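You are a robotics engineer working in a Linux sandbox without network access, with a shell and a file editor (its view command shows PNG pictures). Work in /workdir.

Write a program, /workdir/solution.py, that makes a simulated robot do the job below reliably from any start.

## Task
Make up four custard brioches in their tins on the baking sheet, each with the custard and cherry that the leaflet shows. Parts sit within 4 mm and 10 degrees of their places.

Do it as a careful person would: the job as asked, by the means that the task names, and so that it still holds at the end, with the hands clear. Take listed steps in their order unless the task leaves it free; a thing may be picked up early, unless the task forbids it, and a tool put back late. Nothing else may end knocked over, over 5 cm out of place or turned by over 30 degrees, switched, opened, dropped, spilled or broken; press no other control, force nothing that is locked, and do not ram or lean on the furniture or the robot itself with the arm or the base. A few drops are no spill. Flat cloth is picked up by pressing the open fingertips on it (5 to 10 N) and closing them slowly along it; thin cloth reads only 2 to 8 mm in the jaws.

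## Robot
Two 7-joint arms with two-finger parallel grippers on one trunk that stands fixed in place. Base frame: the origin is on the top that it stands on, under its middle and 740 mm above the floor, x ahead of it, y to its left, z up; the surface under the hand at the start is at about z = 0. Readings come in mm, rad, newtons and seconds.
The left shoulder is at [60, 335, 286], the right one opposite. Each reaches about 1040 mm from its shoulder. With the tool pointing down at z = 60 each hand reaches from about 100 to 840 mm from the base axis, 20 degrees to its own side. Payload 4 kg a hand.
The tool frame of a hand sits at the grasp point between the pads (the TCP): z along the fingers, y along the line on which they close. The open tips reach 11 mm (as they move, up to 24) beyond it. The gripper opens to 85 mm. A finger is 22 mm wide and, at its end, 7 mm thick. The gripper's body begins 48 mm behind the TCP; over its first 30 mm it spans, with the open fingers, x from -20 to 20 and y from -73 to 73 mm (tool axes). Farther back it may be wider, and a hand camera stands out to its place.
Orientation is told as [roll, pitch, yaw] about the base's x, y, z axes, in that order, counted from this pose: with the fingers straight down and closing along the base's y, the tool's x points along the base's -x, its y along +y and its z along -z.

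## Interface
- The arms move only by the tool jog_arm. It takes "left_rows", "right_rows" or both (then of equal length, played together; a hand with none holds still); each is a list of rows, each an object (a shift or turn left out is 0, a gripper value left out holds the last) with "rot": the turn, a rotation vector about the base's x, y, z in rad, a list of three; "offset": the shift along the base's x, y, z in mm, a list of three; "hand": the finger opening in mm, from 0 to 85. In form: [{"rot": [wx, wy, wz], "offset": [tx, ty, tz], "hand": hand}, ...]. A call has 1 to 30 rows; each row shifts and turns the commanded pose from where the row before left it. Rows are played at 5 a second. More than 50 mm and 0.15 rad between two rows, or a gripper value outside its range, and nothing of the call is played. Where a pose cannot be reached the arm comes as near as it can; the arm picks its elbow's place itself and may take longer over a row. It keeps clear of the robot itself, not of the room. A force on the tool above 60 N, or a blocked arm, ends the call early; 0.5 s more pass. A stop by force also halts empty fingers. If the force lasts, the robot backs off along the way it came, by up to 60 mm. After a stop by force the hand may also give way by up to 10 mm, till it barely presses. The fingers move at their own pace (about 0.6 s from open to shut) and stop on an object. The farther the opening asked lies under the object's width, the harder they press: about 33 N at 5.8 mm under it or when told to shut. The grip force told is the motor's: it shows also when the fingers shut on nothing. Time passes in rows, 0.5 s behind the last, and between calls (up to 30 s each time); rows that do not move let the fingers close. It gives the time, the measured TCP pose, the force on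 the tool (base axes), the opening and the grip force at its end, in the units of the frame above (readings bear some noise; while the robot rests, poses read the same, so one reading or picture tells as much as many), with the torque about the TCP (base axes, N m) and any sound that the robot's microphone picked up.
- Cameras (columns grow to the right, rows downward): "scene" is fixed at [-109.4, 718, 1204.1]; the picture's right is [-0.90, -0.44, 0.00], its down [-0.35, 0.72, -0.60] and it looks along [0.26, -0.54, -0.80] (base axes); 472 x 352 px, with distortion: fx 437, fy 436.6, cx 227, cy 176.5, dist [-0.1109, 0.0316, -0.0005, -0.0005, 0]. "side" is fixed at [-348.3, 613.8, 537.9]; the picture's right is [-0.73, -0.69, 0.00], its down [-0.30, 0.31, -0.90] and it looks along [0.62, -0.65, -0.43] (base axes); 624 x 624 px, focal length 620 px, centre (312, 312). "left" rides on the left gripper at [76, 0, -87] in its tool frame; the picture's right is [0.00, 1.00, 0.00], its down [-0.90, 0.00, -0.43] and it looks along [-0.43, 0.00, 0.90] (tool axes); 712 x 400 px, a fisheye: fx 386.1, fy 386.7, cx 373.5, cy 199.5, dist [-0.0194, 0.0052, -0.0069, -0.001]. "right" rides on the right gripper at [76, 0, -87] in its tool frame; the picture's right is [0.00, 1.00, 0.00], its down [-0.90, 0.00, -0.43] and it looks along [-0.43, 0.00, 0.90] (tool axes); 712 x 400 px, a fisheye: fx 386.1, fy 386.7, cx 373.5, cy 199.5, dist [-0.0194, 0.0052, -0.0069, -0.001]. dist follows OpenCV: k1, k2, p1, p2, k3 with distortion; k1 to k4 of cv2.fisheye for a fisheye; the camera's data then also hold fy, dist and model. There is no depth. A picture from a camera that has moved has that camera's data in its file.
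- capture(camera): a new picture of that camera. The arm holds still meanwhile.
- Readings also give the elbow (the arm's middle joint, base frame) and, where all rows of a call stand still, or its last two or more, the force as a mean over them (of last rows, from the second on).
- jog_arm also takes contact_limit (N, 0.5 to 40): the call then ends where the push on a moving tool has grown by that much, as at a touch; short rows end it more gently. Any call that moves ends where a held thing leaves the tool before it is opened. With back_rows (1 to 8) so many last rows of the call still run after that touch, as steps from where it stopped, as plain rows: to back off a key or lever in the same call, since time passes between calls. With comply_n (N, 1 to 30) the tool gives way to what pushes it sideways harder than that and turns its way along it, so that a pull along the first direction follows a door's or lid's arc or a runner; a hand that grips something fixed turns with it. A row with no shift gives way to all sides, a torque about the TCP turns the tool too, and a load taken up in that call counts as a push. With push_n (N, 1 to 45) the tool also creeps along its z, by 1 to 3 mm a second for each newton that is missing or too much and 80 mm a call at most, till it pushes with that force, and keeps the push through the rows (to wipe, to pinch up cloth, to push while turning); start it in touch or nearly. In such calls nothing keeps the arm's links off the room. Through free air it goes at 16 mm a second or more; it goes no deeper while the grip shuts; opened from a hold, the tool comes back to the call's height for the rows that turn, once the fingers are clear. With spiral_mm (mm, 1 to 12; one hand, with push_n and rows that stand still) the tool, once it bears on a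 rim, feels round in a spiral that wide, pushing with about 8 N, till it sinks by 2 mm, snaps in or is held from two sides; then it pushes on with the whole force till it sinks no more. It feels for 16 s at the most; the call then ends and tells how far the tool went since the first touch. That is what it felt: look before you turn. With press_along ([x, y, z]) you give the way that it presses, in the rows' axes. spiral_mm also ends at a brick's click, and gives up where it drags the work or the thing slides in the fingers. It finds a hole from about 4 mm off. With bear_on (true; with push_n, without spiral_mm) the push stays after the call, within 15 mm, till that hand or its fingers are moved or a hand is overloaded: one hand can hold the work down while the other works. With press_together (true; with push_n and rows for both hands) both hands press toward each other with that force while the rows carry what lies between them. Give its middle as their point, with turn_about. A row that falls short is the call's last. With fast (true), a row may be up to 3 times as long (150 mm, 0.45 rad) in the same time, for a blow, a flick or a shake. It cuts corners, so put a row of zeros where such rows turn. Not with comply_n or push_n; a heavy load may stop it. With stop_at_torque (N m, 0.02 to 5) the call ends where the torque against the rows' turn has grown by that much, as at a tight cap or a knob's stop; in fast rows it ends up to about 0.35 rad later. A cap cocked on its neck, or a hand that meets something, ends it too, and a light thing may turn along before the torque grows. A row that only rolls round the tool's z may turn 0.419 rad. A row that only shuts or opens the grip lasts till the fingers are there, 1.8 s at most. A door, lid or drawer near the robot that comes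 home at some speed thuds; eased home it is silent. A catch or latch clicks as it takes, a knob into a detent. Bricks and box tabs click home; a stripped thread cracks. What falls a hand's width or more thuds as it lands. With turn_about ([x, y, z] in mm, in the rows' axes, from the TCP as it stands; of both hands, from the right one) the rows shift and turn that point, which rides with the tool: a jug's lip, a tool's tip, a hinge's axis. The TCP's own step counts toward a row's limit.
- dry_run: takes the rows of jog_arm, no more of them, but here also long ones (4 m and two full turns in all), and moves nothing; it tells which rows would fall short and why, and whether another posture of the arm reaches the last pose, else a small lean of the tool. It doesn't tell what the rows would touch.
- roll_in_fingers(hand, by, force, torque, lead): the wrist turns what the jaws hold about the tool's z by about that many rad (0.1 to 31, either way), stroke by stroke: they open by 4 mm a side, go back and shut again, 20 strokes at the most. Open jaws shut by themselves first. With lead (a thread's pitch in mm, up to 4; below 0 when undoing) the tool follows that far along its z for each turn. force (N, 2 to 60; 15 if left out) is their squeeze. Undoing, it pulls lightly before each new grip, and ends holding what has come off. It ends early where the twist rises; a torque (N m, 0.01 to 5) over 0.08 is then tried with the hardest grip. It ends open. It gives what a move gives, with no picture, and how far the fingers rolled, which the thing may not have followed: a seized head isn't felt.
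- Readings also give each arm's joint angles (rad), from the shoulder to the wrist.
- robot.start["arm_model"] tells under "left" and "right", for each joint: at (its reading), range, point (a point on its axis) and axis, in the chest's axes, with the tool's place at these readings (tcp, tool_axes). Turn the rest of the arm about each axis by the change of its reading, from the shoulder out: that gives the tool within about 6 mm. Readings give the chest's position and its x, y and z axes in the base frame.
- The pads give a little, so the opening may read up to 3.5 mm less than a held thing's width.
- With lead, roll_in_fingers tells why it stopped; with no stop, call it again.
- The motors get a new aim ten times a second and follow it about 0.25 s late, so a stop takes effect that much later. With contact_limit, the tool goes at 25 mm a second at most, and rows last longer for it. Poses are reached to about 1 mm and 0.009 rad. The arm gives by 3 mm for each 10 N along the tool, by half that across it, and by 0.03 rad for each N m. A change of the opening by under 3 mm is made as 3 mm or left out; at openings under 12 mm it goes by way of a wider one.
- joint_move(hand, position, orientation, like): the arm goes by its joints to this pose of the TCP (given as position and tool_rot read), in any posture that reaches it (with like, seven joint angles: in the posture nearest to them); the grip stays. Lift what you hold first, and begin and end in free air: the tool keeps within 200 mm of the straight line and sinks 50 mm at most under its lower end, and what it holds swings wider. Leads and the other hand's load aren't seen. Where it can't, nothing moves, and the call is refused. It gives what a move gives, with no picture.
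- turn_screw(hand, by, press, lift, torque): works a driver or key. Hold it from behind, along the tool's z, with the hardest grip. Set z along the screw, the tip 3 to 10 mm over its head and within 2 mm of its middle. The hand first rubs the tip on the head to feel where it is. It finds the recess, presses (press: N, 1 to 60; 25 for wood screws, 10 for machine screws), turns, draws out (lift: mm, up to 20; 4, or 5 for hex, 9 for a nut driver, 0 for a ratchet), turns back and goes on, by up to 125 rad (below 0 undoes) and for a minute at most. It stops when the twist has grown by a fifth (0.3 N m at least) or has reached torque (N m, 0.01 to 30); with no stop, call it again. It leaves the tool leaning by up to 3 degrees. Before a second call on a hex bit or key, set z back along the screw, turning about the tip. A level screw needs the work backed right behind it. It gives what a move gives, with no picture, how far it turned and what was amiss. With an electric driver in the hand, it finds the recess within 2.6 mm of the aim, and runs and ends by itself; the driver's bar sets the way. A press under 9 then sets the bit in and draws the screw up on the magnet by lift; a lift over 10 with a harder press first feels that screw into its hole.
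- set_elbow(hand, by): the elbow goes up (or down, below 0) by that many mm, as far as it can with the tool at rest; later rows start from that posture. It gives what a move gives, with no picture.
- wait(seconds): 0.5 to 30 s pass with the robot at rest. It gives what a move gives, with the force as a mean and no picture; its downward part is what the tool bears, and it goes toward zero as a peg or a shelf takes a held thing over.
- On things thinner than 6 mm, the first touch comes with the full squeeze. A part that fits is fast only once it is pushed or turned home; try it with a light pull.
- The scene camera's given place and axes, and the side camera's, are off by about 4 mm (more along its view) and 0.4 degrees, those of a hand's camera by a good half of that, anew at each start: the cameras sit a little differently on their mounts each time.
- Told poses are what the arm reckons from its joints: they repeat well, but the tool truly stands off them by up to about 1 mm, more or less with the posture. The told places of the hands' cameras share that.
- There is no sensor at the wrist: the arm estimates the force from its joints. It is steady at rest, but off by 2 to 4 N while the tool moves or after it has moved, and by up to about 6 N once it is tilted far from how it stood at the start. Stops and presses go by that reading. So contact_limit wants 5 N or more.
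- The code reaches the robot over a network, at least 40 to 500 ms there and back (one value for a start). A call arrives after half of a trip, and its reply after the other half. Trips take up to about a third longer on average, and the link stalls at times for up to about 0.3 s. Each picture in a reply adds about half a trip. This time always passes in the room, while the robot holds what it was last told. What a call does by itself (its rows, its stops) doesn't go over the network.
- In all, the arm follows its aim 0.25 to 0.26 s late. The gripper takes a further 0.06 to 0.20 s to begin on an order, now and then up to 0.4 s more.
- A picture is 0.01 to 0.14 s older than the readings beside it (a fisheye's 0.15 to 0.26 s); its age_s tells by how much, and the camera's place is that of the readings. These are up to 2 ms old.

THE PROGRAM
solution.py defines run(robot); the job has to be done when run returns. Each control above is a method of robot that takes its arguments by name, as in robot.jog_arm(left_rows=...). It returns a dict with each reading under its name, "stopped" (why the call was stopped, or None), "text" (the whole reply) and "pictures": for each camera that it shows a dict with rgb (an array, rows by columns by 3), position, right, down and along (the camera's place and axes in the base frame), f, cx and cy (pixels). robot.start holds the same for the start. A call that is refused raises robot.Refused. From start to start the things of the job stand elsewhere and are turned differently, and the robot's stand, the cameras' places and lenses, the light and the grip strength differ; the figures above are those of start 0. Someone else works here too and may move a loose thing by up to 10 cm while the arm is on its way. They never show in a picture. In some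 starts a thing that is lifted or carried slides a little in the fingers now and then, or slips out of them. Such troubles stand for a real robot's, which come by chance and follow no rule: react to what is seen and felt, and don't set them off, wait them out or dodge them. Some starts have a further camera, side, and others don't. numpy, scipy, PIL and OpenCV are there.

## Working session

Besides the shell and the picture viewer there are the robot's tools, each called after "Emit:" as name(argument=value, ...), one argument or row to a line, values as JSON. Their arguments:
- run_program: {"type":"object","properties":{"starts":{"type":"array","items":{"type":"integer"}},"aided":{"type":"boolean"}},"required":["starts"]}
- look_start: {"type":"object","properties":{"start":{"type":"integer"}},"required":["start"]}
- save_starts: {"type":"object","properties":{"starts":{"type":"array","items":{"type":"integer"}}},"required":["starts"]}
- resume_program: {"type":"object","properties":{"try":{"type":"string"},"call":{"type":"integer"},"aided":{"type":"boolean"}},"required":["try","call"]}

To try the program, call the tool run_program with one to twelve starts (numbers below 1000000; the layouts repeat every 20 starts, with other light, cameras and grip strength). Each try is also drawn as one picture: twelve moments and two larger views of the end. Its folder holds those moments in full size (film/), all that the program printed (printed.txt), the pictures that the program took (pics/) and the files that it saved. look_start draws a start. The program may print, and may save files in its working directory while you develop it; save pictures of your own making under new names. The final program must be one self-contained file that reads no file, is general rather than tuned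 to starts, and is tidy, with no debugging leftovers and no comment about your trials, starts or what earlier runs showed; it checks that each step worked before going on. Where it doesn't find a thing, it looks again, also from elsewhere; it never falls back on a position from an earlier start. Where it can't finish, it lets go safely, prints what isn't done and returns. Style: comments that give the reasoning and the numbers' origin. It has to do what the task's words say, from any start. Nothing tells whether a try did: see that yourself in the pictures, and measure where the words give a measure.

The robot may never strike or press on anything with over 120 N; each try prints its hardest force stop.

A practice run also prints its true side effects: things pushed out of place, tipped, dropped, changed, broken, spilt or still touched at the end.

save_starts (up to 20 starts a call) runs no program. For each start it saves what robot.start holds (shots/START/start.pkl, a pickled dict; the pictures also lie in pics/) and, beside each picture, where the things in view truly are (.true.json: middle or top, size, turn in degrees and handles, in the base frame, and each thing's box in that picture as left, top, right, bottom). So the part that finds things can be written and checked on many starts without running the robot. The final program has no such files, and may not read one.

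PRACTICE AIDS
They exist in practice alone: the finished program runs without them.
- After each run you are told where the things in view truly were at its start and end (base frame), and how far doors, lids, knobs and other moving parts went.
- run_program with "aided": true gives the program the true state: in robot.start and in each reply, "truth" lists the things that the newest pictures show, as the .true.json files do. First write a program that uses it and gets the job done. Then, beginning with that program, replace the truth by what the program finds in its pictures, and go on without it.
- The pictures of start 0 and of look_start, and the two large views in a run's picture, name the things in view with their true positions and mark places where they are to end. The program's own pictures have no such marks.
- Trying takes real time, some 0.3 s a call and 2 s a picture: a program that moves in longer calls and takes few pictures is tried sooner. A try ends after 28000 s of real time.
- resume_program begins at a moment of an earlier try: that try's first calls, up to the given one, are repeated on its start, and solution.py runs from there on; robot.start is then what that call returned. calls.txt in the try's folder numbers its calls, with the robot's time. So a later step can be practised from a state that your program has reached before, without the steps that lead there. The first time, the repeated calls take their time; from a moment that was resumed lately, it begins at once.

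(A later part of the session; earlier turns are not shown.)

```bash
cd /workdir && wc -l src/*.py && cat src/a_head.py src/b_view.py
```

```text
    62 src/a_head.py
   367 src/b_view.py
   164 src/c_parts.py
   486 src/d_scene.py
   208 src/e_arm.py
   213 src/f_plan.py
   384 src/g_job.py
    66 src/x_base.py
    34 src/x_data.py
    39 src/x_grip.py
    39 src/x_grip10.py
    26 src/x_grip2.py
    40 src/x_grip3.py
    43 src/x_grip4.py
    35 src/x_grip5.py
    43 src/x_grip6.py
    36 src/x_grip7.py
    46 src/x_grip8.py
    48 src/x_grip9.py
    30 src/x_log.py
    18 src/x_survey.py
    69 src/x_trace.py
  2496 total
"""Make up four custard brioches on the ringed baking sheet, in the leaflet's order.

The hand cameras survey the board and fit a solid of revolution to every part. Each part is looked
at again from close by, stood up first if it has tipped over, gripped just under its width, measured
in the fingers, set into its seat and checked there. Units are mm, rad and N, in the base frame.
"""
import heapq
import itertools
from dataclasses import dataclass, replace
from functools import lru_cache

import cv2
import numpy as np
from scipy.ndimage import maximum_filter1d
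from scipy.spatial.transform import Rotation

UP = np.array([0.0, 0.0, 1.0])
DOWN_AXES = np.diag([-1.0, 1.0, -1.0])  # the tool's axes at roll = pitch = yaw = 0


def unit(v):
    return v / (np.linalg.norm(v, axis=-1, keepdims=True) + 1e-12)


def turn(rotvec):
    return Rotation.from_rotvec(rotvec).as_matrix()


def level(angle):
    """The level unit vector with this heading."""
    return np.array([np.cos(angle), np.sin(angle), 0.0])


def tilted(tilt, heading):
    """The unit vector that leans this far from the vertical toward this heading."""
    return np.cos(tilt) * UP + np.sin(tilt) * level(heading)


def wrap(angle):
    return (angle + np.pi) % (2 * np.pi) - np.pi


def heading_of(v):
    return np.arctan2(v[1], v[0])


def frame_about(axis):
    """Some right-handed frame (as columns) whose z is this axis."""
    x = unit(np.cross([0.0, 1.0, 0.0] if abs(axis[1]) < 0.9 else [1.0, 0.0, 0.0], axis))
    return np.column_stack([x, np.cross(axis, x), axis])


def circle(radius, z, count):
    a = np.arange(count) * 2 * np.pi / count
    return np.column_stack([radius * np.cos(a), radius * np.sin(a), np.full(count, float(z))])


def ramp(x, zero, one):
    """0 at `zero`, 1 at `one`, straight between: a soft threshold in either direction."""
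    return np.clip((x - zero) / (one - zero), 0.0, 1.0)


# ---------------------------------------------------------------------------------------- the hand

CAMERA_AT = np.array([76.0, 0.0, -87.0])  # the hand camera in the tool frame, as specified
CAMERA_ALONG = unit(np.array([-0.43, 0.0, 0.90]))


def tip_reach(opening):
    """How far the tips stand beyond the TCP. They swing on 57 mm links: 24 shut, 11 wide open."""
    return 24.2 - 57.15 + np.sqrt(57.15 ** 2 - (opening / 2 - 5.3) ** 2)


def finger_blocks(opening):
    """Pad, finger back, knuckle and links of both fingers, each as the corners of a convex block.

    The pad is the specified 22 x 7 mm; the rest is traced from the hand camera's view of it.
    """
    y, z = opening / 2, tip_reach(opening)
    sections = [
        (11.0, [(y, z), (y + 7, z), (y + 7, z - 38), (y, z - 38)]),
        (7.0, [(y + 7, z - 4), (y + 12, z - 12), (y + 14, z - 38), (y + 7, z - 38)]),
        (19.5, [(y + 2, z - 43), (y + 7, z - 38), (y + 13, z - 42), (22, -66), (5, -66)]),
        (14.0, [(y + 7, z - 38), (y + 27, z - 42), (y + 32, z - 49), (56, -70), (38, -70)]),
    ]
    return [np.array([(sx * half, sy * a, b) for a, b in outline for sx in (-1, 1)])
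            for half, outline in sections for sy in (-1, 1)]


@lru_cache(None)
def hand_cloud(*openings):
    """Points all over the hand in the tool frame, and the extra room that each of them is given.

    The blocks behind the fingers are traced from side views and so are known less well.
    """
    def box(x, y, z):
        return np.array(list(itertools.product(x, y, z)), float)

    camera = CAMERA_AT + box((-14, 14), (-14, 14), (-28, 1)) @ turn([0, np.arcsin(CAMERA_ALONG[0]), 0]).T
    blocks = [(block, 0.0 if k < 4 else 1.5) for opening in openings for k, block in enumerate(finger_blocks(opening))]
    blocks += [(block, 5.0) for block in (
        box((-20, 20), (-70, 70), (-98, -55)),  # the body with its links
        box((-62, 40), (-25, 25), (-130, -85)),  # its base with the plug
        np.vstack([circle(47, -110, 8), circle(47, -330, 8)]),  # the wrist
        box((30, 82), (-45, 45), (-165, -140)),  # the wrist's own sensor bar
        camera)]
    points, extra = [], []
    for block, margin in blocks:
        cell = 4.0 + 2 * margin
        filled = np.vstack([np.linspace(a, b, int(np.linalg.norm(a - b) / cell) + 2)
                            for a, b in itertools.combinations(block, 2)])
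        filled = np.vstack([block, filled[np.unique(np.round(filled / cell), axis=0, return_index=True)[1]]])
        points.append(filled), extra.append(np.full(len(filled), margin))
    return np.vstack(points), np.concatenate(extra)


# ---------------------------------------------------------------------------------------- pictures

@dataclass
class Lens:
    """What sets one hand camera apart from its told data."""
    mount: np.ndarray  # a shift and a turn, in the tool's axes
    cast: np.ndarray  # its log R/G and log G/B for grey things


class View:
    """A hand camera's picture: its geometry, its colours and the edges in it."""

    def __init__(self, picture, tool_at, tool_axes, opening, lens):
        self.picture, self.opening = picture, opening
        self.tool_at, self.tool_axes = tool_at, tool_axes
        self.rgb = cv2.GaussianBlur(picture["rgb"].astype(np.float32), (0, 0), 0.8)
        self.correct(lens)

    def correct(self, lens):
        p = self.picture
        self.eye = p["position"] + self.tool_axes @ lens.mount[:3]
        self.axes = np.array([p["right"], p["down"], p["along"]]) @ turn(self.tool_axes @ lens.mount[3:]).T
        hidden = np.zeros(p["rgb"].shape[:2], np.uint8)
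        for block in finger_blocks(self.opening):
            hull = cv2.convexHull(self.project(self.tool_at + block @ self.tool_axes.T).round().astype(np.int32))
            cv2.fillConvexPoly(hidden, hull, 1)
        self.clear = cv2.dilate(hidden, np.ones((7, 7), np.uint8)) == 0
        self._balance(lens.cast)
        self._maps = {}

    def ratios(self):
        """Log R/G, log G/B and log brightness: shade changes only the last."""
        log = np.log(cv2.GaussianBlur(self.rgb, (0, 0), 0.75) + 6)
        return log[..., 0] - log[..., 1], log[..., 1] - log[..., 2], log.mean(axis=2)

    def _balance(self, cast):
        """Brightness, hue and tint, with the board as the reference.

        The board is the commonest warm colour in every view. Against the grey table its ratios are
        R/G = e^0.27 and G/B = e^0.28, which takes out each picture's exposure and local light.
        """
        red, yellow, light = self.ratios()
        red, yellow = red - float(cast[0]), yellow - float(cast[1])
        wood = self.clear & (red > 0.15) & (red < 0.5) & (yellow > 0.1) & (yellow < 0.5)
        if wood.sum() > 8000:
            red, yellow = red - np.median(red[wood]) + 0.27, yellow - np.median(yellow[wood]) + 0.28
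            self.light = light - np.median(light[wood])
        else:
            self.light = light - np.median(light[self.clear]) + 0.2  # the grey top is that much lighter
        self.hue = np.degrees(np.arctan2(yellow, red))
        self.tint = np.hypot(red, yellow)

    def likeness(self, colour):
        """How much each pixel looks like this colour, from 0 to 1.

        Measured hue and tint: red 1 deg, 1.1; chocolate 30, 0.33; wood 47, 0.39; dough 66, 0.3;
        vanilla 75, 0.75; green 130, 0.9; metal and table top under 0.1. The limits lie midway.
        """
        if colour not in self._maps:
            h, t, light = self.hue, self.tint, self.light
            # The cameras saturate at about 230, first in red: pale things in the sun go lemon, then white.
            glare = ramp(self.rgb.max(axis=2), 200, 220) * np.maximum(ramp(abs(h - 100), 45, 33), ramp(t, 0.14, 0.08) / 2)
            rules = {
                "red": lambda: ramp(abs(h), 24, 14) * ramp(t, 0.35, 0.6),
                "green": lambda: ramp(h, 92, 108) * ramp(t, 0.2, 0.4),
                "vanilla": lambda: np.maximum(ramp(abs(h - 78), 19, 12) * ramp(t, 0.45, 0.6), glare * ramp(t, 0.2, 0.35)),
                "dough": lambda: np.maximum(ramp(abs(h - 70), 17, 11) * ramp(t, 0.11, 0.19), glare) * ramp(t, 0.62, 0.5),
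                # Its glossy sides mirror the wood's hue, but stay darker than any shadow on it.
                "chocolate": lambda: np.maximum(ramp(abs(h - 20), 23, 16) * ramp(t, 0.7, 0.55) * ramp(light, 0.25, 0.0),
                                                ramp(abs(h - 38), 22, 16) * ramp(light, -0.6, -0.9)) * ramp(t, 0.09, 0.17),
                "wood": lambda: ramp(abs(h - 46), 13, 8) * ramp(t, 0.15, 0.25) * ramp(t, 0.65, 0.55),
                "black": lambda: ramp(t, 0.27, 0.17) * ramp(light, -0.2, -0.5),
                "silver": lambda: ramp(t, 0.24, 0.12) * ramp(light, -0.6, -0.3),
                "grey": lambda: ramp(t, 0.24, 0.12),
            }
            self._maps[colour] = rules[colour]().astype(np.float32)
        return self._maps[colour]

    def glints(self):
        """How uneven the brightness is around each pixel, from 0 (like the table) to 1."""
        if "glints" not in self._maps:
            uneven = cv2.GaussianBlur(abs(self.light - cv2.GaussianBlur(self.light, (0, 0), 4)), (0, 0), 4)
            self._maps["glints"] = ramp(uneven, 0.015, 0.05).astype(np.float32)
        return self._maps["glints"]

    def _directions(self, blur):
        """Each pixel's edge direction as a doubled angle's cosine and sine, fading with the contrast."""
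        if blur not in self._maps:
            log = np.log(self.rgb + 12)
            channels = np.dstack([log.mean(axis=2), 2 * (log[..., :2] - log[..., 1:])])
            du, dv = (cv2.Sobel(channels, -1, *order, scale=0.25) for order in ((1, 0), (0, 1)))
            uu, vv, uv = ((a * b).sum(axis=2) for a, b in ((du, du), (dv, dv), (du, dv)))
            doubled = np.dstack([uu - vv, 2 * uv]) / (uu + vv + 0.08 ** 2)[..., None]
            self._maps[blur] = cv2.GaussianBlur(doubled * self.clear[..., None], (0, 0), blur)
        return self._maps[blur]

    def agreement(self, edges, shifts):
        """For each shift of a model, how many of its edge points then lie along edges of the picture."""
        start = self.project(edges.points)
        across = self.project(edges.points + edges.normals) - start
        middle = edges.points.mean(axis=0)
        pixels = start + (self.project(middle + shifts) - self.project(middle))[:, None]
        angle = 2 * np.arctan2(across[:, 1], across[:, 0])
        doubled = self.sample(self._directions(int(np.ceil(np.median(np.linalg.norm(across, axis=1)) / 1.5))), pixels)
        total = doubled[..., 0] @ np.cos(angle) + doubled[..., 1] @ np.sin(angle)
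        if edges.colour:
            inside, outside = (self.sample(self.likeness(edges.colour), pixels + k * across) for k in (-2, 2))
            total += 0.5 * (inside - outside) @ edges.outer
        return total

    def project(self, points):
        """Pixels of these points (OpenCV's fisheye model)."""
        p = self.picture
        q = (points - self.eye) @ self.axes.T
        off = np.hypot(q[..., 0], q[..., 1]) + 1e-9
        angle = np.minimum(np.arctan2(off, q[..., 2]), 1.35)  # the lens model folds back past this
        k, a2 = p["dist"], angle * angle
        scale = angle * (1 + a2 * (k[0] + a2 * (k[1] + a2 * (k[2] + a2 * k[3])))) / off
        return np.stack([p["f"] * scale * q[..., 0] + p["cx"], p["fy"] * scale * q[..., 1] + p["cy"]], axis=-1)

    def ray(self, pixel):
        p = self.picture
        lens = np.array([[p["f"], 0, p["cx"]], [0, p["fy"], p["cy"]], [0, 0, 1.0]])
        flat = cv2.fisheye.undistortPoints(np.array([[pixel]], float), lens, np.array(p["dist"], float))
        return unit(np.append(flat[0, 0], 1.0) @ self.axes)

    def sees(self, pixels, past_fingers=True):
        """Which pixels lie well inside the picture and, if asked, clear of the fingers."""
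        rows, cols = self.clear.shape
        u, v = pixels[..., 0], pixels[..., 1]
        inside = (u > 10) & (u < cols - 11) & (v > 4) & (v < rows - 5)
        if not past_fingers:
            return inside
        return inside & self.clear[np.clip(v, 0, rows - 1).astype(int), np.clip(u, 0, cols - 1).astype(int)]

    @staticmethod
    def sample(image, pixels):
        pixels = np.asarray(pixels if pixels.ndim == 3 else pixels[None], np.float32)
        return cv2.remap(image, pixels, None, cv2.INTER_LINEAR, borderMode=cv2.BORDER_REPLICATE)

    def find_edges(self, edges, reach):
        """Search across each model edge for the picture's edge.

        Returns the offsets along the normals (mm), each find's strength (0 to 1) and mm per pixel.
        """
        start = self.project(edges.points)
        across = self.project(edges.points + edges.normals) - start
        grain = 1 / np.linalg.norm(across, axis=1)
        half = int(np.clip(np.ceil(reach / np.median(grain)), 3, 30))
        steps = np.arange(-half - 3, half + 4, dtype=float)
        pixels = start[:, None] + steps[:, None] * unit(across)[:, None]
        rgb = self.sample(self.rgb, pixels)
        step = (rgb[:, 4:-2] - rgb[:, 2:-4]) / (rgb.mean(axis=(1, 2))[:, None, None] + 12)
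        lighter = step.mean(axis=2)
        # Colour steps count double: shadows and wood grain change little but the brightness.
        contrast = np.sqrt(lighter ** 2 + 4 * (step[..., 0] - step[..., 1]) ** 2
                           + 4 * (step[..., 1] - step[..., 2]) ** 2)
        peak = np.zeros_like(contrast, bool)
        peak[:, 1:-1] = (contrast[:, 1:-1] >= contrast[:, :-2]) & (contrast[:, 1:-1] > contrast[:, 2:])
        strength = peak * contrast ** 2 / (contrast ** 2 + edges.faint ** 2)
        strength *= np.where(edges.lighter[:, None] * lighter < 0, 0.1, 1.0)
        if edges.colour:
            like = self.sample(self.likeness(edges.colour), pixels)
            light = self.sample(self.light, pixels)
            # Its colour has to end here, unless what follows is its far darker mirror image or shadow.
            fits = like[:, :-6] * (1 - like[:, 6:] * ramp(abs(light[:, :-6] - light[:, 6:]), 0.45, 0.2))
            strength *= np.where(edges.outer[:, None], 0.2 + 0.8 * fits, 1.0)
        offsets = steps[3:-3] * grain[:, None]
        best = np.argmax(strength * np.exp(-0.5 * (offsets / np.maximum(reach, 2 * grain[:, None])) ** 2), axis=1)
        line, best = np.arange(len(best)), np.clip(best, 1, 2 * half - 1)
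        a, b, c = (contrast[line, best + k] for k in (-1, 0, 1))
        between = np.clip(0.5 * (a - c) / np.minimum(a - 2 * b + c, -1e-6), -0.5, 0.5)
        return offsets[line, best] + between * grain, strength[line, best], grain


@dataclass
class Edges:
    """Points on a model's visible edges, with normals square to the line of sight."""
    points: np.ndarray
    normals: np.ndarray
    outer: np.ndarray  # on the silhouette, so that the thing's colour ends there
    lighter: np.ndarray  # +1 or -1 where the picture has to get lighter or darker along the normal
    colour: str = ""
    faint: float = 0.1  # the contrast that counts half; about three times the cameras' grain

    @staticmethod
    def joined(groups, colour, faint):
        """From groups of (points, normals, outer, lighter), the last two given once for a group."""
        points, normals = (np.vstack([group[k] for group in groups]) for k in (0, 1))
        outer, lighter = (np.concatenate([np.full(len(group[0]), group[k]) for group in groups]) for k in (2, 3))
        return Edges(points, normals, outer, lighter, colour, faint)

    def only(self, keep):
        return Edges(self.points[keep], self.normals[keep], self.outer[keep], self.lighter[keep],
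                     self.colour, self.faint)


def silhouette(cloud, eye, count):
    """Evenly spread points and outward normals on the outline of a convex cloud, seen from `eye`."""
    sight = cloud - eye
    flat = sight @ frame_about(unit(sight.mean(axis=0)))
    flat = flat[:, :2] / np.maximum(flat[:, 2:], 1.0)
    ring = cv2.convexHull(flat.astype(np.float32), returnPoints=False)[:, 0]
    ring = np.append(ring, ring[0])
    run = np.append(0, np.cumsum(np.linalg.norm(np.diff(flat[ring], axis=0), axis=1)))
    at = (np.arange(count) + 0.5) * run[-1] / count
    side = np.searchsorted(run, at) - 1
    a, b = cloud[ring[side]], cloud[ring[side + 1]]
    points = a + (b - a) * ((at - run[side]) / (run[side + 1] - run[side]))[:, None]
    normals = unit(np.cross(b - a, points - eye))
    return points, normals * np.sign(np.sum(normals * (points - cloud.mean(axis=0)), axis=1))[:, None]


def across_sight(points, tangents, outward, eye):
    """Normals of a drawn edge: square to it and to the line of sight, on the `outward` side."""
    normals = unit(np.cross(tangents, points - eye))
    return normals * np.where(np.sum(normals * outward, axis=1) < 0, -1, 1)[:, None]


def fit_edges(edges_of, centre, axes, views, priors, reaches):
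    """Shift and turn a rigid model until its edges lie on those in the views.

    `edges_of(centre, axes, view)` gives the visible edges; `priors(centre, axes)` gives what else is
    known, as rows (six slopes, wanted change, tolerance). `reaches` are the shrinking search widths.
    Returns the centre, the axes and, for each view, the edge length seen and the share of it found.
    """
    for reach in reaches:
        slopes, offsets, weights, grains, owner = [], [], [], [], []
        for k, view in enumerate(views):
            edges = edges_of(centre, axes, view)
            if len(edges.points) >= 8:
                offset, strength, grain = view.find_edges(edges, reach)
                slopes.append(np.hstack([edges.normals, np.cross(edges.points - centre, edges.normals)]))
                offsets.append(offset), weights.append(strength), grains.append(grain)
                owner.append(np.full(len(offset), k))
        if not slopes:
            return centre, axes, np.zeros(len(views)), np.zeros(len(views))
        slope, offset, strength, grain, owner = map(np.concatenate, (slopes, offsets, weights, grains, owner))
        known = np.array([[*row, want] / np.float64(tolerance) for row, want, tolerance in priors(centre, axes)])
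        noise = 0.35 + 0.8 * grain  # flutes and lumps, plus most of a pixel
        move = np.zeros(6)
        for _ in range(4):
            miss = (offset - slope @ move) / np.maximum(noise, reach / 3)
            weight = strength / (1 + miss ** 2) ** 2 / noise ** 2 / 3  # neighbours err alike in threes
            normal = slope.T @ (slope * weight[:, None]) + known[:, :6].T @ known[:, :6]
            move = np.linalg.solve(normal + np.diag([1e-3] * 3 + [2.0] * 3),
                                   slope.T @ (weight * offset) + known[:, :6].T @ known[:, 6])
        centre, axes = centre + move[:3], turn(move[3:]) @ axes
    found = strength * np.exp(-0.5 * ((offset - slope @ move) / noise) ** 2)
    seen = np.bincount(owner, minlength=len(views)).astype(float)
    return centre, axes, seen, np.bincount(owner, found, len(views)) / np.maximum(seen, 1)


def keep_shift(direction, change, tolerance):
    return [*direction, 0, 0, 0], change, tolerance


def keep_turn(direction, change, tolerance):
    return [0, 0, 0, *direction], change, tolerance


def pad_edges(centre, axes, view):
    """The edges of both pads: the light strip on their near side and their dark far outline."""
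    y, z = view.opening / 2, tip_reach(view.opening)
    lines = [  # from, to, outward, and whether the picture gets lighter that way
        ((11, y + 1.3, z - 34), (11, y + 1.3, z - 6), (0, 1, 0), 1),
        ((11, y + 6.5, z - 34), (11, y + 6.5, z - 14), (0, 1, 0), -1),
        ((11, y + 2.3, z - 36.7), (11, y + 5.5, z - 36.7), (0, 0, 1), 1),
        ((-11, y, z - 33), (-11, y, z - 7), (-1, 0, 0), 1),
        ((-6, y, z), (6, y, z), (0, 0, 1), 1),
    ]
    rows = []
    for a, b, outward, lighter in lines:
        for mirror in (np.array([1, 1, 1]), np.array([1, -1, 1])):
            rows += [[*p * mirror, *np.subtract(b, a) * mirror, *outward * mirror, lighter]
                     for p in np.linspace(a, b, 8)]
    rows = np.array(rows, float)
    points = centre + rows[:, :3] @ axes.T
    normals = across_sight(points, rows[:, 3:6] @ axes.T, rows[:, 6:9] @ axes.T, view.eye)
    edges = Edges(points, normals, np.zeros(len(rows), bool), rows[:, 9], faint=0.15)
    return edges.only(view.sees(view.project(points), past_fingers=False))


def find_mount(view):
    """The correction to a hand camera's told place, from where it sees its own open fingers.

    The told place is off by about 2.5 mm and 0.25 degrees. Tying the camera to the pads removes
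    that error just where it matters, at the grasp point. Returns the correction and its score.
    """
    at, axes = view.tool_at, view.tool_axes

    def priors(centre, turned):
        twist = Rotation.from_matrix(turned @ axes.T).as_rotvec()
        return [keep_turn(e, -twist @ e, 0.004) for e in np.eye(3)]

    guesses = [at + a * view.axes[0] + b * view.axes[1] for a in (-5, 0, 5) for b in (-5, 0, 5)]
    fits = [fit_edges(pad_edges, g, axes, [view], priors, (4, 3, 2, 1, 1)) for g in guesses]
    centre, turned, _, found = max(fits, key=lambda f: f[3][0])
    # The pads seem moved by this much; in truth the camera has moved the opposite way.
    back = axes @ turned.T
    eye = at + back @ (view.eye - centre)
    return np.append(axes.T @ (eye - view.eye), axes.T @ Rotation.from_matrix(back).as_rotvec()), found[0]


def calibrate(views):
    """A camera's Lens, from its views of the whole table with the fingers open."""
    mounts, scores = map(np.array, zip(*(find_mount(view) for view in views)))
    # Table and sheet are the coolest large surfaces and fill well over a third of these views.
    ratios = np.vstack([np.dstack(view.ratios()[:2])[view.clear][::7] for view in views])
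    warmth = ratios.sum(axis=1)
    low, high = np.percentile(warmth, (5, 35))
    return Lens(np.median(mounts[scores > 0.85 * scores.max()], axis=0),
                np.median(ratios[(warmth > low) & (warmth < high)], axis=0))
```

```bash
cd /workdir && cat src/c_parts.py src/e_arm.py
```

```text
# ------------------------------------------------------------------------------------------- parts

def corner_gap(out, past):
    """The distance to a solid, from those to its side and to its end; below zero inside it."""
    return np.where((out > 0) & (past > 0), np.hypot(out, past), np.maximum(out, past))


@dataclass(eq=False)
class Kind:
    """A sort of part: a solid of revolution about its middle, traced from close-up pictures."""
    name: str
    outline: list  # (radius, height) from the foot to the top
    lip: tuple  # (radius, height) of the edge of its hollow
    lying: float  # its tilt when it lies on its side
    seated: float  # the height of its middle over the sheet's floor in the finished brioche
    girth: float  # the height at which flat jaws meet it
    bite: float  # how far past that the fingertips go; its seat leaves room for no more
    squeeze: float  # the opening to ask for when gripping it
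    firm: float  # the grip force that carries it, with half as much again to spare
    rights: float  # let go at up to this tilt it rocks upright: well under half its toppling angle

    def __post_init__(self):
        self.radii, self.heights = np.array(self.outline, float).T
        self.radius, self.half = self.radii.max(), self.heights[-1]
        self.cloud = np.vstack([circle(r, z, 32) for r, z in self.outline])

    def depth(self, axis):
        """How far its lowest point lies under its middle when its axis points this way."""
        return np.max(self.radii * np.hypot(axis[0], axis[1]) - self.heights * axis[2])


# Jaws that are held up a millimetre or so short of their aim press with 20 N, which spoils soft food.
# So for those parts the opening asked is less than that under their width; it grips with about 1 N.
TIN = Kind("tin", [(17.5, -12.5), (28.4, 12.5)], (28.2, 12.5),
           lying=1.13, seated=12.5, girth=12.0, bite=9.0, squeeze=53.0, firm=5.0, rights=0.4)
DOUGH = Kind("dough ball", [(12.5, -20), (17.6, -12), (22, -3), (24.4, 6), (24.1, 11), (21.6, 17), (18.5, 20)],
             (15.3, 19.0), lying=1.1, seated=22.0, girth=7.5, bite=6.0, squeeze=46.5, firm=0.9, rights=0.2)
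CUSTARD = Kind("custard", [(11.6, -11), (12.4, -9.5), (12.7, 6), (10.8, 11)], (9.0, 11.0),
               lying=np.pi / 2, seated=41.5, girth=4.0, bite=3.5, squeeze=24.9, firm=0.42, rights=0.35)
CHERRY = Kind("cherry", [(9.3 * np.sin(a), -8.5 * np.cos(a)) for a in np.linspace(0.2, np.pi - 0.2, 9)],
              (0.0, 8.5), lying=0.0, seated=55.5, girth=0.0, bite=3.5, squeeze=18.0, firm=0.35, rights=0.0)
KINDS = {"silver": TIN, "black": TIN, "dough": DOUGH, "vanilla": CUSTARD, "chocolate": CUSTARD,
         "red": CHERRY, "green": CHERRY}


@dataclass(eq=False)
class Part:
    colour: str
    centre: np.ndarray
    axis: np.ndarray  # toward its hollow
    score: float = 0.0  # the share of its edges that the pictures bear out

    def __str__(self):
        return self.kind.name if self.kind is DOUGH else f"{self.colour} {self.kind.name}"

    @property
    def kind(self):
        return KINDS[self.colour]

    @property
    def tilt(self):
        return np.arccos(np.clip(self.axis[2], -1, 1))

    @property
    def stands(self):
        """Upright enough to be set into its seat as it is, with the wrist making up the rest."""
        return self.tilt < 0.26 or self.kind is CHERRY

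    def moved(self, centre, axis):
        return Part(self.colour, np.array(centre, float), np.array(axis, float), self.score)

    def in_frame(self, at, axes):
        return self.moved((self.centre - at) @ axes, self.axis @ axes)

    def out_of_frame(self, at, axes):
        return self.moved(at + axes @ self.centre, axes @ self.axis)

    def take_over(self, other):
        self.centre, self.axis, self.score = other.centre, other.axis, other.score

    def cloud(self):
        return self.centre + self.kind.cloud @ frame_about(self.axis).T

    def gap(self, points):
        """About how far these points are from it; below zero inside it or its hollow."""
        q = points - self.centre
        z = q @ self.axis
        off_axis = np.sqrt(np.maximum(np.sum(q * q, axis=-1) - z * z, 0))
        return corner_gap(off_axis - np.interp(z, self.kind.heights, self.kind.radii), abs(z) - self.kind.half)

    def through_lip(self, points, eye):
        """Which lines of sight pass through the opening of its hollow."""
        radius, height = self.kind.lip
        middle, sight = self.centre + height * self.axis, eye - points
        share = (middle - points) @ self.axis / np.maximum(sight @ self.axis, 1e-6)
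        return np.linalg.norm(points + share[:, None] * sight - middle, axis=1) < radius - 1

    def hides(self, points, eye):
        sight = unit(eye - points)
        nearest = np.sum((self.centre - points) * sight, axis=1)
        along = np.maximum(nearest[:, None] + np.linspace(-1, 1, 15) * self.kind.radius, 1.5)
        blocked = self.gap(points[:, None] + along[..., None] * sight[:, None]).min(axis=1) < 1.0
        return blocked & ~((self.gap(points) < 1.0) & self.through_lip(points, eye))

    def edges(self, view):
        """Its silhouette and, where they show, the lip of its hollow and the edge of a tin's floor."""
        kind, eye, axes = self.kind, view.eye, frame_about(self.axis)
        size = kind.radius * view.picture["f"] / np.linalg.norm(self.centre - eye)
        count = int(np.clip(2 * size, 20, 60))  # a point every three pixels
        points, normals = silhouette(self.cloud(), eye, count)
        groups = [(points, normals, True, 0)]
        rings = {TIN: [(*kind.lip, 0), (kind.radii[0], 1 - kind.half, 0)], DOUGH: [(*kind.lip, 1)]}.get(kind, [])
        if unit(eye - self.centre - kind.lip[1] * self.axis) @ self.axis > 0.25:
            for radius, height, lighter in rings:
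                outward = circle(1.0, 0.0, 2 * count // 3) @ axes.T
                ring = self.centre + radius * outward + height * self.axis
                keep = np.min(np.sum((points[None] - ring[:, None]) * normals, axis=2), axis=1) > 2.0
                if height < 0:
                    keep &= self.through_lip(ring, eye)
                across = across_sight(ring, np.cross(self.axis, outward), outward, eye)
                groups.append((ring[keep], across[keep], False, lighter))
        # Silver mirrors its surroundings, so it has no colour to go by; chocolate is near the wood's.
        return Edges.joined(groups, "" if self.colour == "silver" else self.colour,
                            faint=0.06 if self.colour in ("silver", "chocolate") else 0.1)

    def fill(self, edges, view):
        """How well points just inside its outline have its colour. Silver may mirror anything but black."""
        wall = np.vstack([self.centre + share * (edges.points[edges.outer] - self.centre) for share in (0.7, 0.85)])
        if not len(wall):
            return []
        like = view.sample(view.likeness("black" if self.colour == "silver" else self.colour), view.project(wall))[0]
        return 1 - like if self.colour == "silver" else like

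    def dimple(self, view):
        """How plainly the end of a custard that faces this view is hollow, or None if it doesn't show well.

        Little light gets into the dimple, so the face darkens toward its middle and has a dark crescent
        just inside its near rim. Together these give 0.18 or more, and the flat foot under 0.08. Neither
        responds to an even slope of light, and taking off some blue leaves the white highlights out.
        """
        toward = unit(view.eye - self.centre)
        end = self.axis * np.sign(self.axis @ toward)
        side, angles = unit(np.cross(end, toward)), np.linspace(-np.pi, np.pi, 49)[1:, None]
        spokes = np.cos(angles) * np.cross(side, end) + np.sin(angles) * side
        radii = np.arange(1.0, 11.0, 0.5)
        pixels = view.project(self.centre + self.kind.half * end + radii[:, None, None] * spokes)
        if end @ toward < 0.72 or not view.sees(pixels).all():
            return None
        rgb = view.sample(view.rgb, pixels)
        shade = np.log(np.maximum(rgb[..., 0] - 0.6 * rgb[..., 2], 1.0))

        def band(inner, outer, spread=np.pi):
            return shade[(radii >= inner) & (radii <= outer)][:, abs(angles[:, 0]) <= spread].mean()

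        return band(8.5, 10) - band(2, 5) + band(9, 10.5, 1.2) + band(1, 4, 1.2) - 2 * band(5, 7.5, 1.2)

    def tell_ends(self, views):
        """A custard has nearly the same outline either way round, so go by its dimple where that shows."""
        if self.kind is CUSTARD:
            shown = [(self.dimple(view), np.sign((view.eye - self.centre) @ self.axis)) for view in views]
            if sum(np.clip(dimple - 0.12, -0.1, 0.1) * end for dimple, end in shown if dimple is not None) < 0:
                self.axis = -self.axis


# ---------------------------------------------------------------------------------------- the arms
#
# A pose is (x, y, z, yaw, pitch) of the TCP. With no roll the jaws always close along a level line,
# so whatever they hold can be tipped by the pitch alone. Pitch above 0 brings the camera uppermost.

WRIST, UPPER_ARM, FOREARM = 309.5, 420.8, 314.3  # from robot.start["arm_model"]


class Setback(Exception):
    """A step has not worked; the job takes stock and tries again."""


def attitude(pose):
    c, s, cp, sp = np.cos(pose[3]), np.sin(pose[3]), np.cos(pose[4]), np.sin(pose[4])
    return np.array([[c * cp, -s, c * sp], [s * cp, c, s * sp], [-sp, 0, cp]]) @ DOWN_AXES


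def pose_with(local, point, yaw, pitch):
    """The pose that puts this point of the tool frame at that point of the room."""
    pose = np.array([0, 0, 0, yaw, pitch], float)
    pose[:3] = point - attitude(pose) @ local
    return pose


def shifted(pose, by):
    return pose + [*by, 0, 0]


def with_height(pose, z):
    return np.array([*pose[:2], z, *pose[3:]])


def apart(a, b, any_turn=False):
    """The distance between two poses, with 0.01 rad counting as 1 mm."""
    yaw = wrap(a[3] - b[3]) if any_turn else a[3] - b[3]
    return np.linalg.norm([*(a - b)[:3], 100 * yaw, 100 * (a[4] - b[4])])


def spaced(poses, step):
    """The line through these poses in rows of at most `step` mm and 0.13 rad, the first left out."""
    rows = []
    for a, b in zip(poses, poses[1:]):
        count = int(np.ceil(max(np.linalg.norm((b - a)[:3]) / step, np.linalg.norm((b - a)[3:]) / 0.13, 1)))
        rows += list(np.linspace(a, b, count + 1)[1:])
    return rows


class Arm:
    def __init__(self, robot, readings, name):
        self.robot, self.readings, self.name = robot, readings, name
        self.side = 1 if name == "left" else -1
        self.shoulder = SHOULDER * [1, self.side, 1]
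        self.rest = np.array([340, 570 * self.side, 200, 0.5 * self.side, 0])  # out of the other's way
        self.lens = Lens(np.zeros(6), np.zeros(2))
        self.yaw = 0.0  # the yaw last asked for: readings alone don't tell a half turn from its opposite

    def reading(self, what):
        return np.array(self.readings[f"{self.name}_{what}"], float)

    @property
    def axes(self):
        return Rotation.from_euler("xyz", self.reading("tool_rot")).as_matrix() @ DOWN_AXES

    @property
    def pose(self):
        axes = self.axes
        yaw = self.yaw + wrap(heading_of(axes[:, 1]) - np.pi / 2 - self.yaw)
        return np.array([*self.reading("position"), yaw, np.arctan2(axes[2, 0], -axes[2, 2])])

    @property
    def opening(self):
        return float(np.clip(self.reading("grip_width"), 0, 85))

    @property
    def resting(self):
        return np.linalg.norm((self.pose - self.rest)[:3]) < 30

    @property
    def elbow_out(self):
        """The posture that `reaches` describes: upper arm leaning forward, elbow to the outside."""
        joints = self.reading("joint angles")
        return joints[1] > 0.1 and joints[2] < 0.2

    def wrist(self, pose):
        return pose[:3] - WRIST * attitude(pose)[:, 2] - self.shoulder

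    def reaches(self, pose):
        """A quick estimate, to sort out poses before dry_run is asked."""
        wrist = self.wrist(pose)
        span = np.linalg.norm(wrist)
        if not 247 < span < 716:  # the elbow's range gives 240 to 725
            return False
        # Were the upper arm to pass the vertical, the shoulder would spin round onto its stop.
        rise = np.arcsin(wrist[2] / span) + np.arccos((UPPER_ARM ** 2 + span ** 2 - FOREARM ** 2) / (2 * UPPER_ARM * span))
        # The last joint leaves about 1 rad of turn inward from the arm's heading and 5 outward.
        return rise < 1.48 and -1.0 < self.side * (pose[3] - heading_of(wrist)) < 5.0

    def at_ease(self, pose):
        """Well inside the elbow's range, so that poses near this one are in reach too."""
        return 300 < np.linalg.norm(self.wrist(pose)) < 690

    def strain(self, pose):
        """A cost for being near the ends of the elbow's and the last joint's ranges."""
        wrist = self.wrist(pose)
        twist = self.side * (pose[3] - heading_of(wrist))
        return ramp(abs(np.linalg.norm(wrist) - 480), 160, 230) + 0.06 * (twist - 0.6) ** 2 + ramp(twist, -0.3, -1.0)

    def across(self, start, goal):
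        """Poses from one to the other. The wrist goes straight, but bends out round the shoulder."""
        a, b = self.wrist(start)[:2], self.wrist(goal)[:2]
        nearest = min(np.linalg.norm(a), np.linalg.norm(b), 320)
        count = int(max(np.linalg.norm(b - a) / 16, np.linalg.norm((goal - start)[:3]) / 16,
                        np.linalg.norm((goal - start)[3:]) / 0.06)) + 2
        poses = np.linspace(start, goal, count)
        for pose, wrist in zip(poses, np.linspace(a, b, count)):
            pose[:2] += wrist * max(1, nearest / np.linalg.norm(wrist)) - self.wrist(pose)[:2]
        return poses

    def rows(self, poses):
        """Rows count from the pose as read, so that what was missed before is made up."""
        rows, at, axes = [], self.reading("position"), self.axes
        for pose in poses:
            turned = attitude(pose)
            rows.append({"offset": (pose[:3] - at).tolist(),
                         "rot": Rotation.from_matrix(turned @ axes.T).as_rotvec().tolist()})
            at, axes = pose[:3], turned
        return rows

    def jog(self, rows, **options):
        self.readings.update(self.robot.jog_arm(**{f"{self.name}_rows": rows}, **options))
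        return self.readings["stopped"]

    def can_follow(self, *legs):
        """Ask the robot, with the 30 rows that it takes spread over these lists of poses."""
        some = [leg[k] for leg in legs
                for k in np.unique(np.linspace(len(leg) - 1, 0, 30 // len(legs)).round().astype(int))]
        try:
            return "fall short" not in self.robot.dry_run(**{f"{self.name}_rows": self.rows(some)})["text"]
        except self.robot.Refused:
            return False

    def follow(self, poses, step=40, opening=None, **options):
        """Go through these poses and come to rest. Tells whether the last one was reached."""
        ahead, false_alarms = spaced([self.pose, *poses, poses[-1]], step), 0
        while ahead:
            now = ahead[:26]
            rows = self.rows(spaced([self.pose, now[0]], step + 8) + now[1:])[:30]
            if opening is not None:
                rows[0]["hand"] = float(opening)
            stopped = self.jog(rows, **options)
            if stopped:
                now = now[:1 + np.argmin([apart(self.pose, pose, any_turn=True) for pose in now])]
            self.yaw, ahead = now[-1][3], ahead[len(now):]
            if stopped:
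                # So light a grip is now and then taken for none, while the thing is still there.
                false_alarms += 1
                if "left the tool" not in stopped or false_alarms > 5 or not self.feels_load():
                    return False
                ahead = ahead or [poses[-1]]
            elif apart(self.pose, now[-1]) > 12:
                return False
        return True

    def trim(self, pose):
        """Take out the last millimetre that a long move leaves."""
        for _ in range(2):
            if np.linalg.norm((self.pose - pose)[:3]) > 0.4:
                self.follow([pose])

    def set_opening(self, opening):
        self.jog([{"hand": float(opening)}, {}])

    def firmness(self):
        """The grip force as a mean of four readings; on soft things single ones scatter by 0.35 N."""
        forces = [self.reading("grip_force")]
        while len(forces) < 4:
            self.readings.update(self.robot.wait(seconds=0.5))
            forces.append(self.reading("grip_force"))
        return np.mean(forces)

    def feels_load(self):
        """Empty jaws read 0.1 N on average and 0.3 N at most."""
        return self.reading("grip_force") > 0.45 or self.firmness() > 0.22

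    def pinch(self, kind):
        """Close a little farther each time till the grip will carry this kind of part. Tells whether it does."""
        for extra in (0.0, 0.2, 0.4, 0.7, 1.2, 1.8, 2.5, 3.2):
            self.set_opening(kind.squeeze - extra)
            if self.firmness() >= kind.firm:
                return True
            self.set_opening(kind.squeeze + 6)  # the gripper makes no changes under 3 mm
        return False

    def look(self):
        picture = self.robot.capture(camera=self.name)["pictures"][self.name]
        return View(picture, self.reading("position"), self.axes, self.opening, self.lens)

    def turn_elbow_out(self):
        """From the resting pose, which is well clear of everything, change to the usual posture."""
        like = [-1.5, 0.8, -1.3, 2.0, 0.8, 1.2, 2.1]  # the joints at the resting pose in that posture
        try:
            self.readings.update(self.robot.joint_move(hand=self.name, position=self.rest[:3].tolist(),
                                                       orientation=[0.0, 0.0, float(self.rest[3])], like=like))
            self.yaw = self.rest[3]
        except self.robot.Refused:
            pass  # the other postures work too, with less reach
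```

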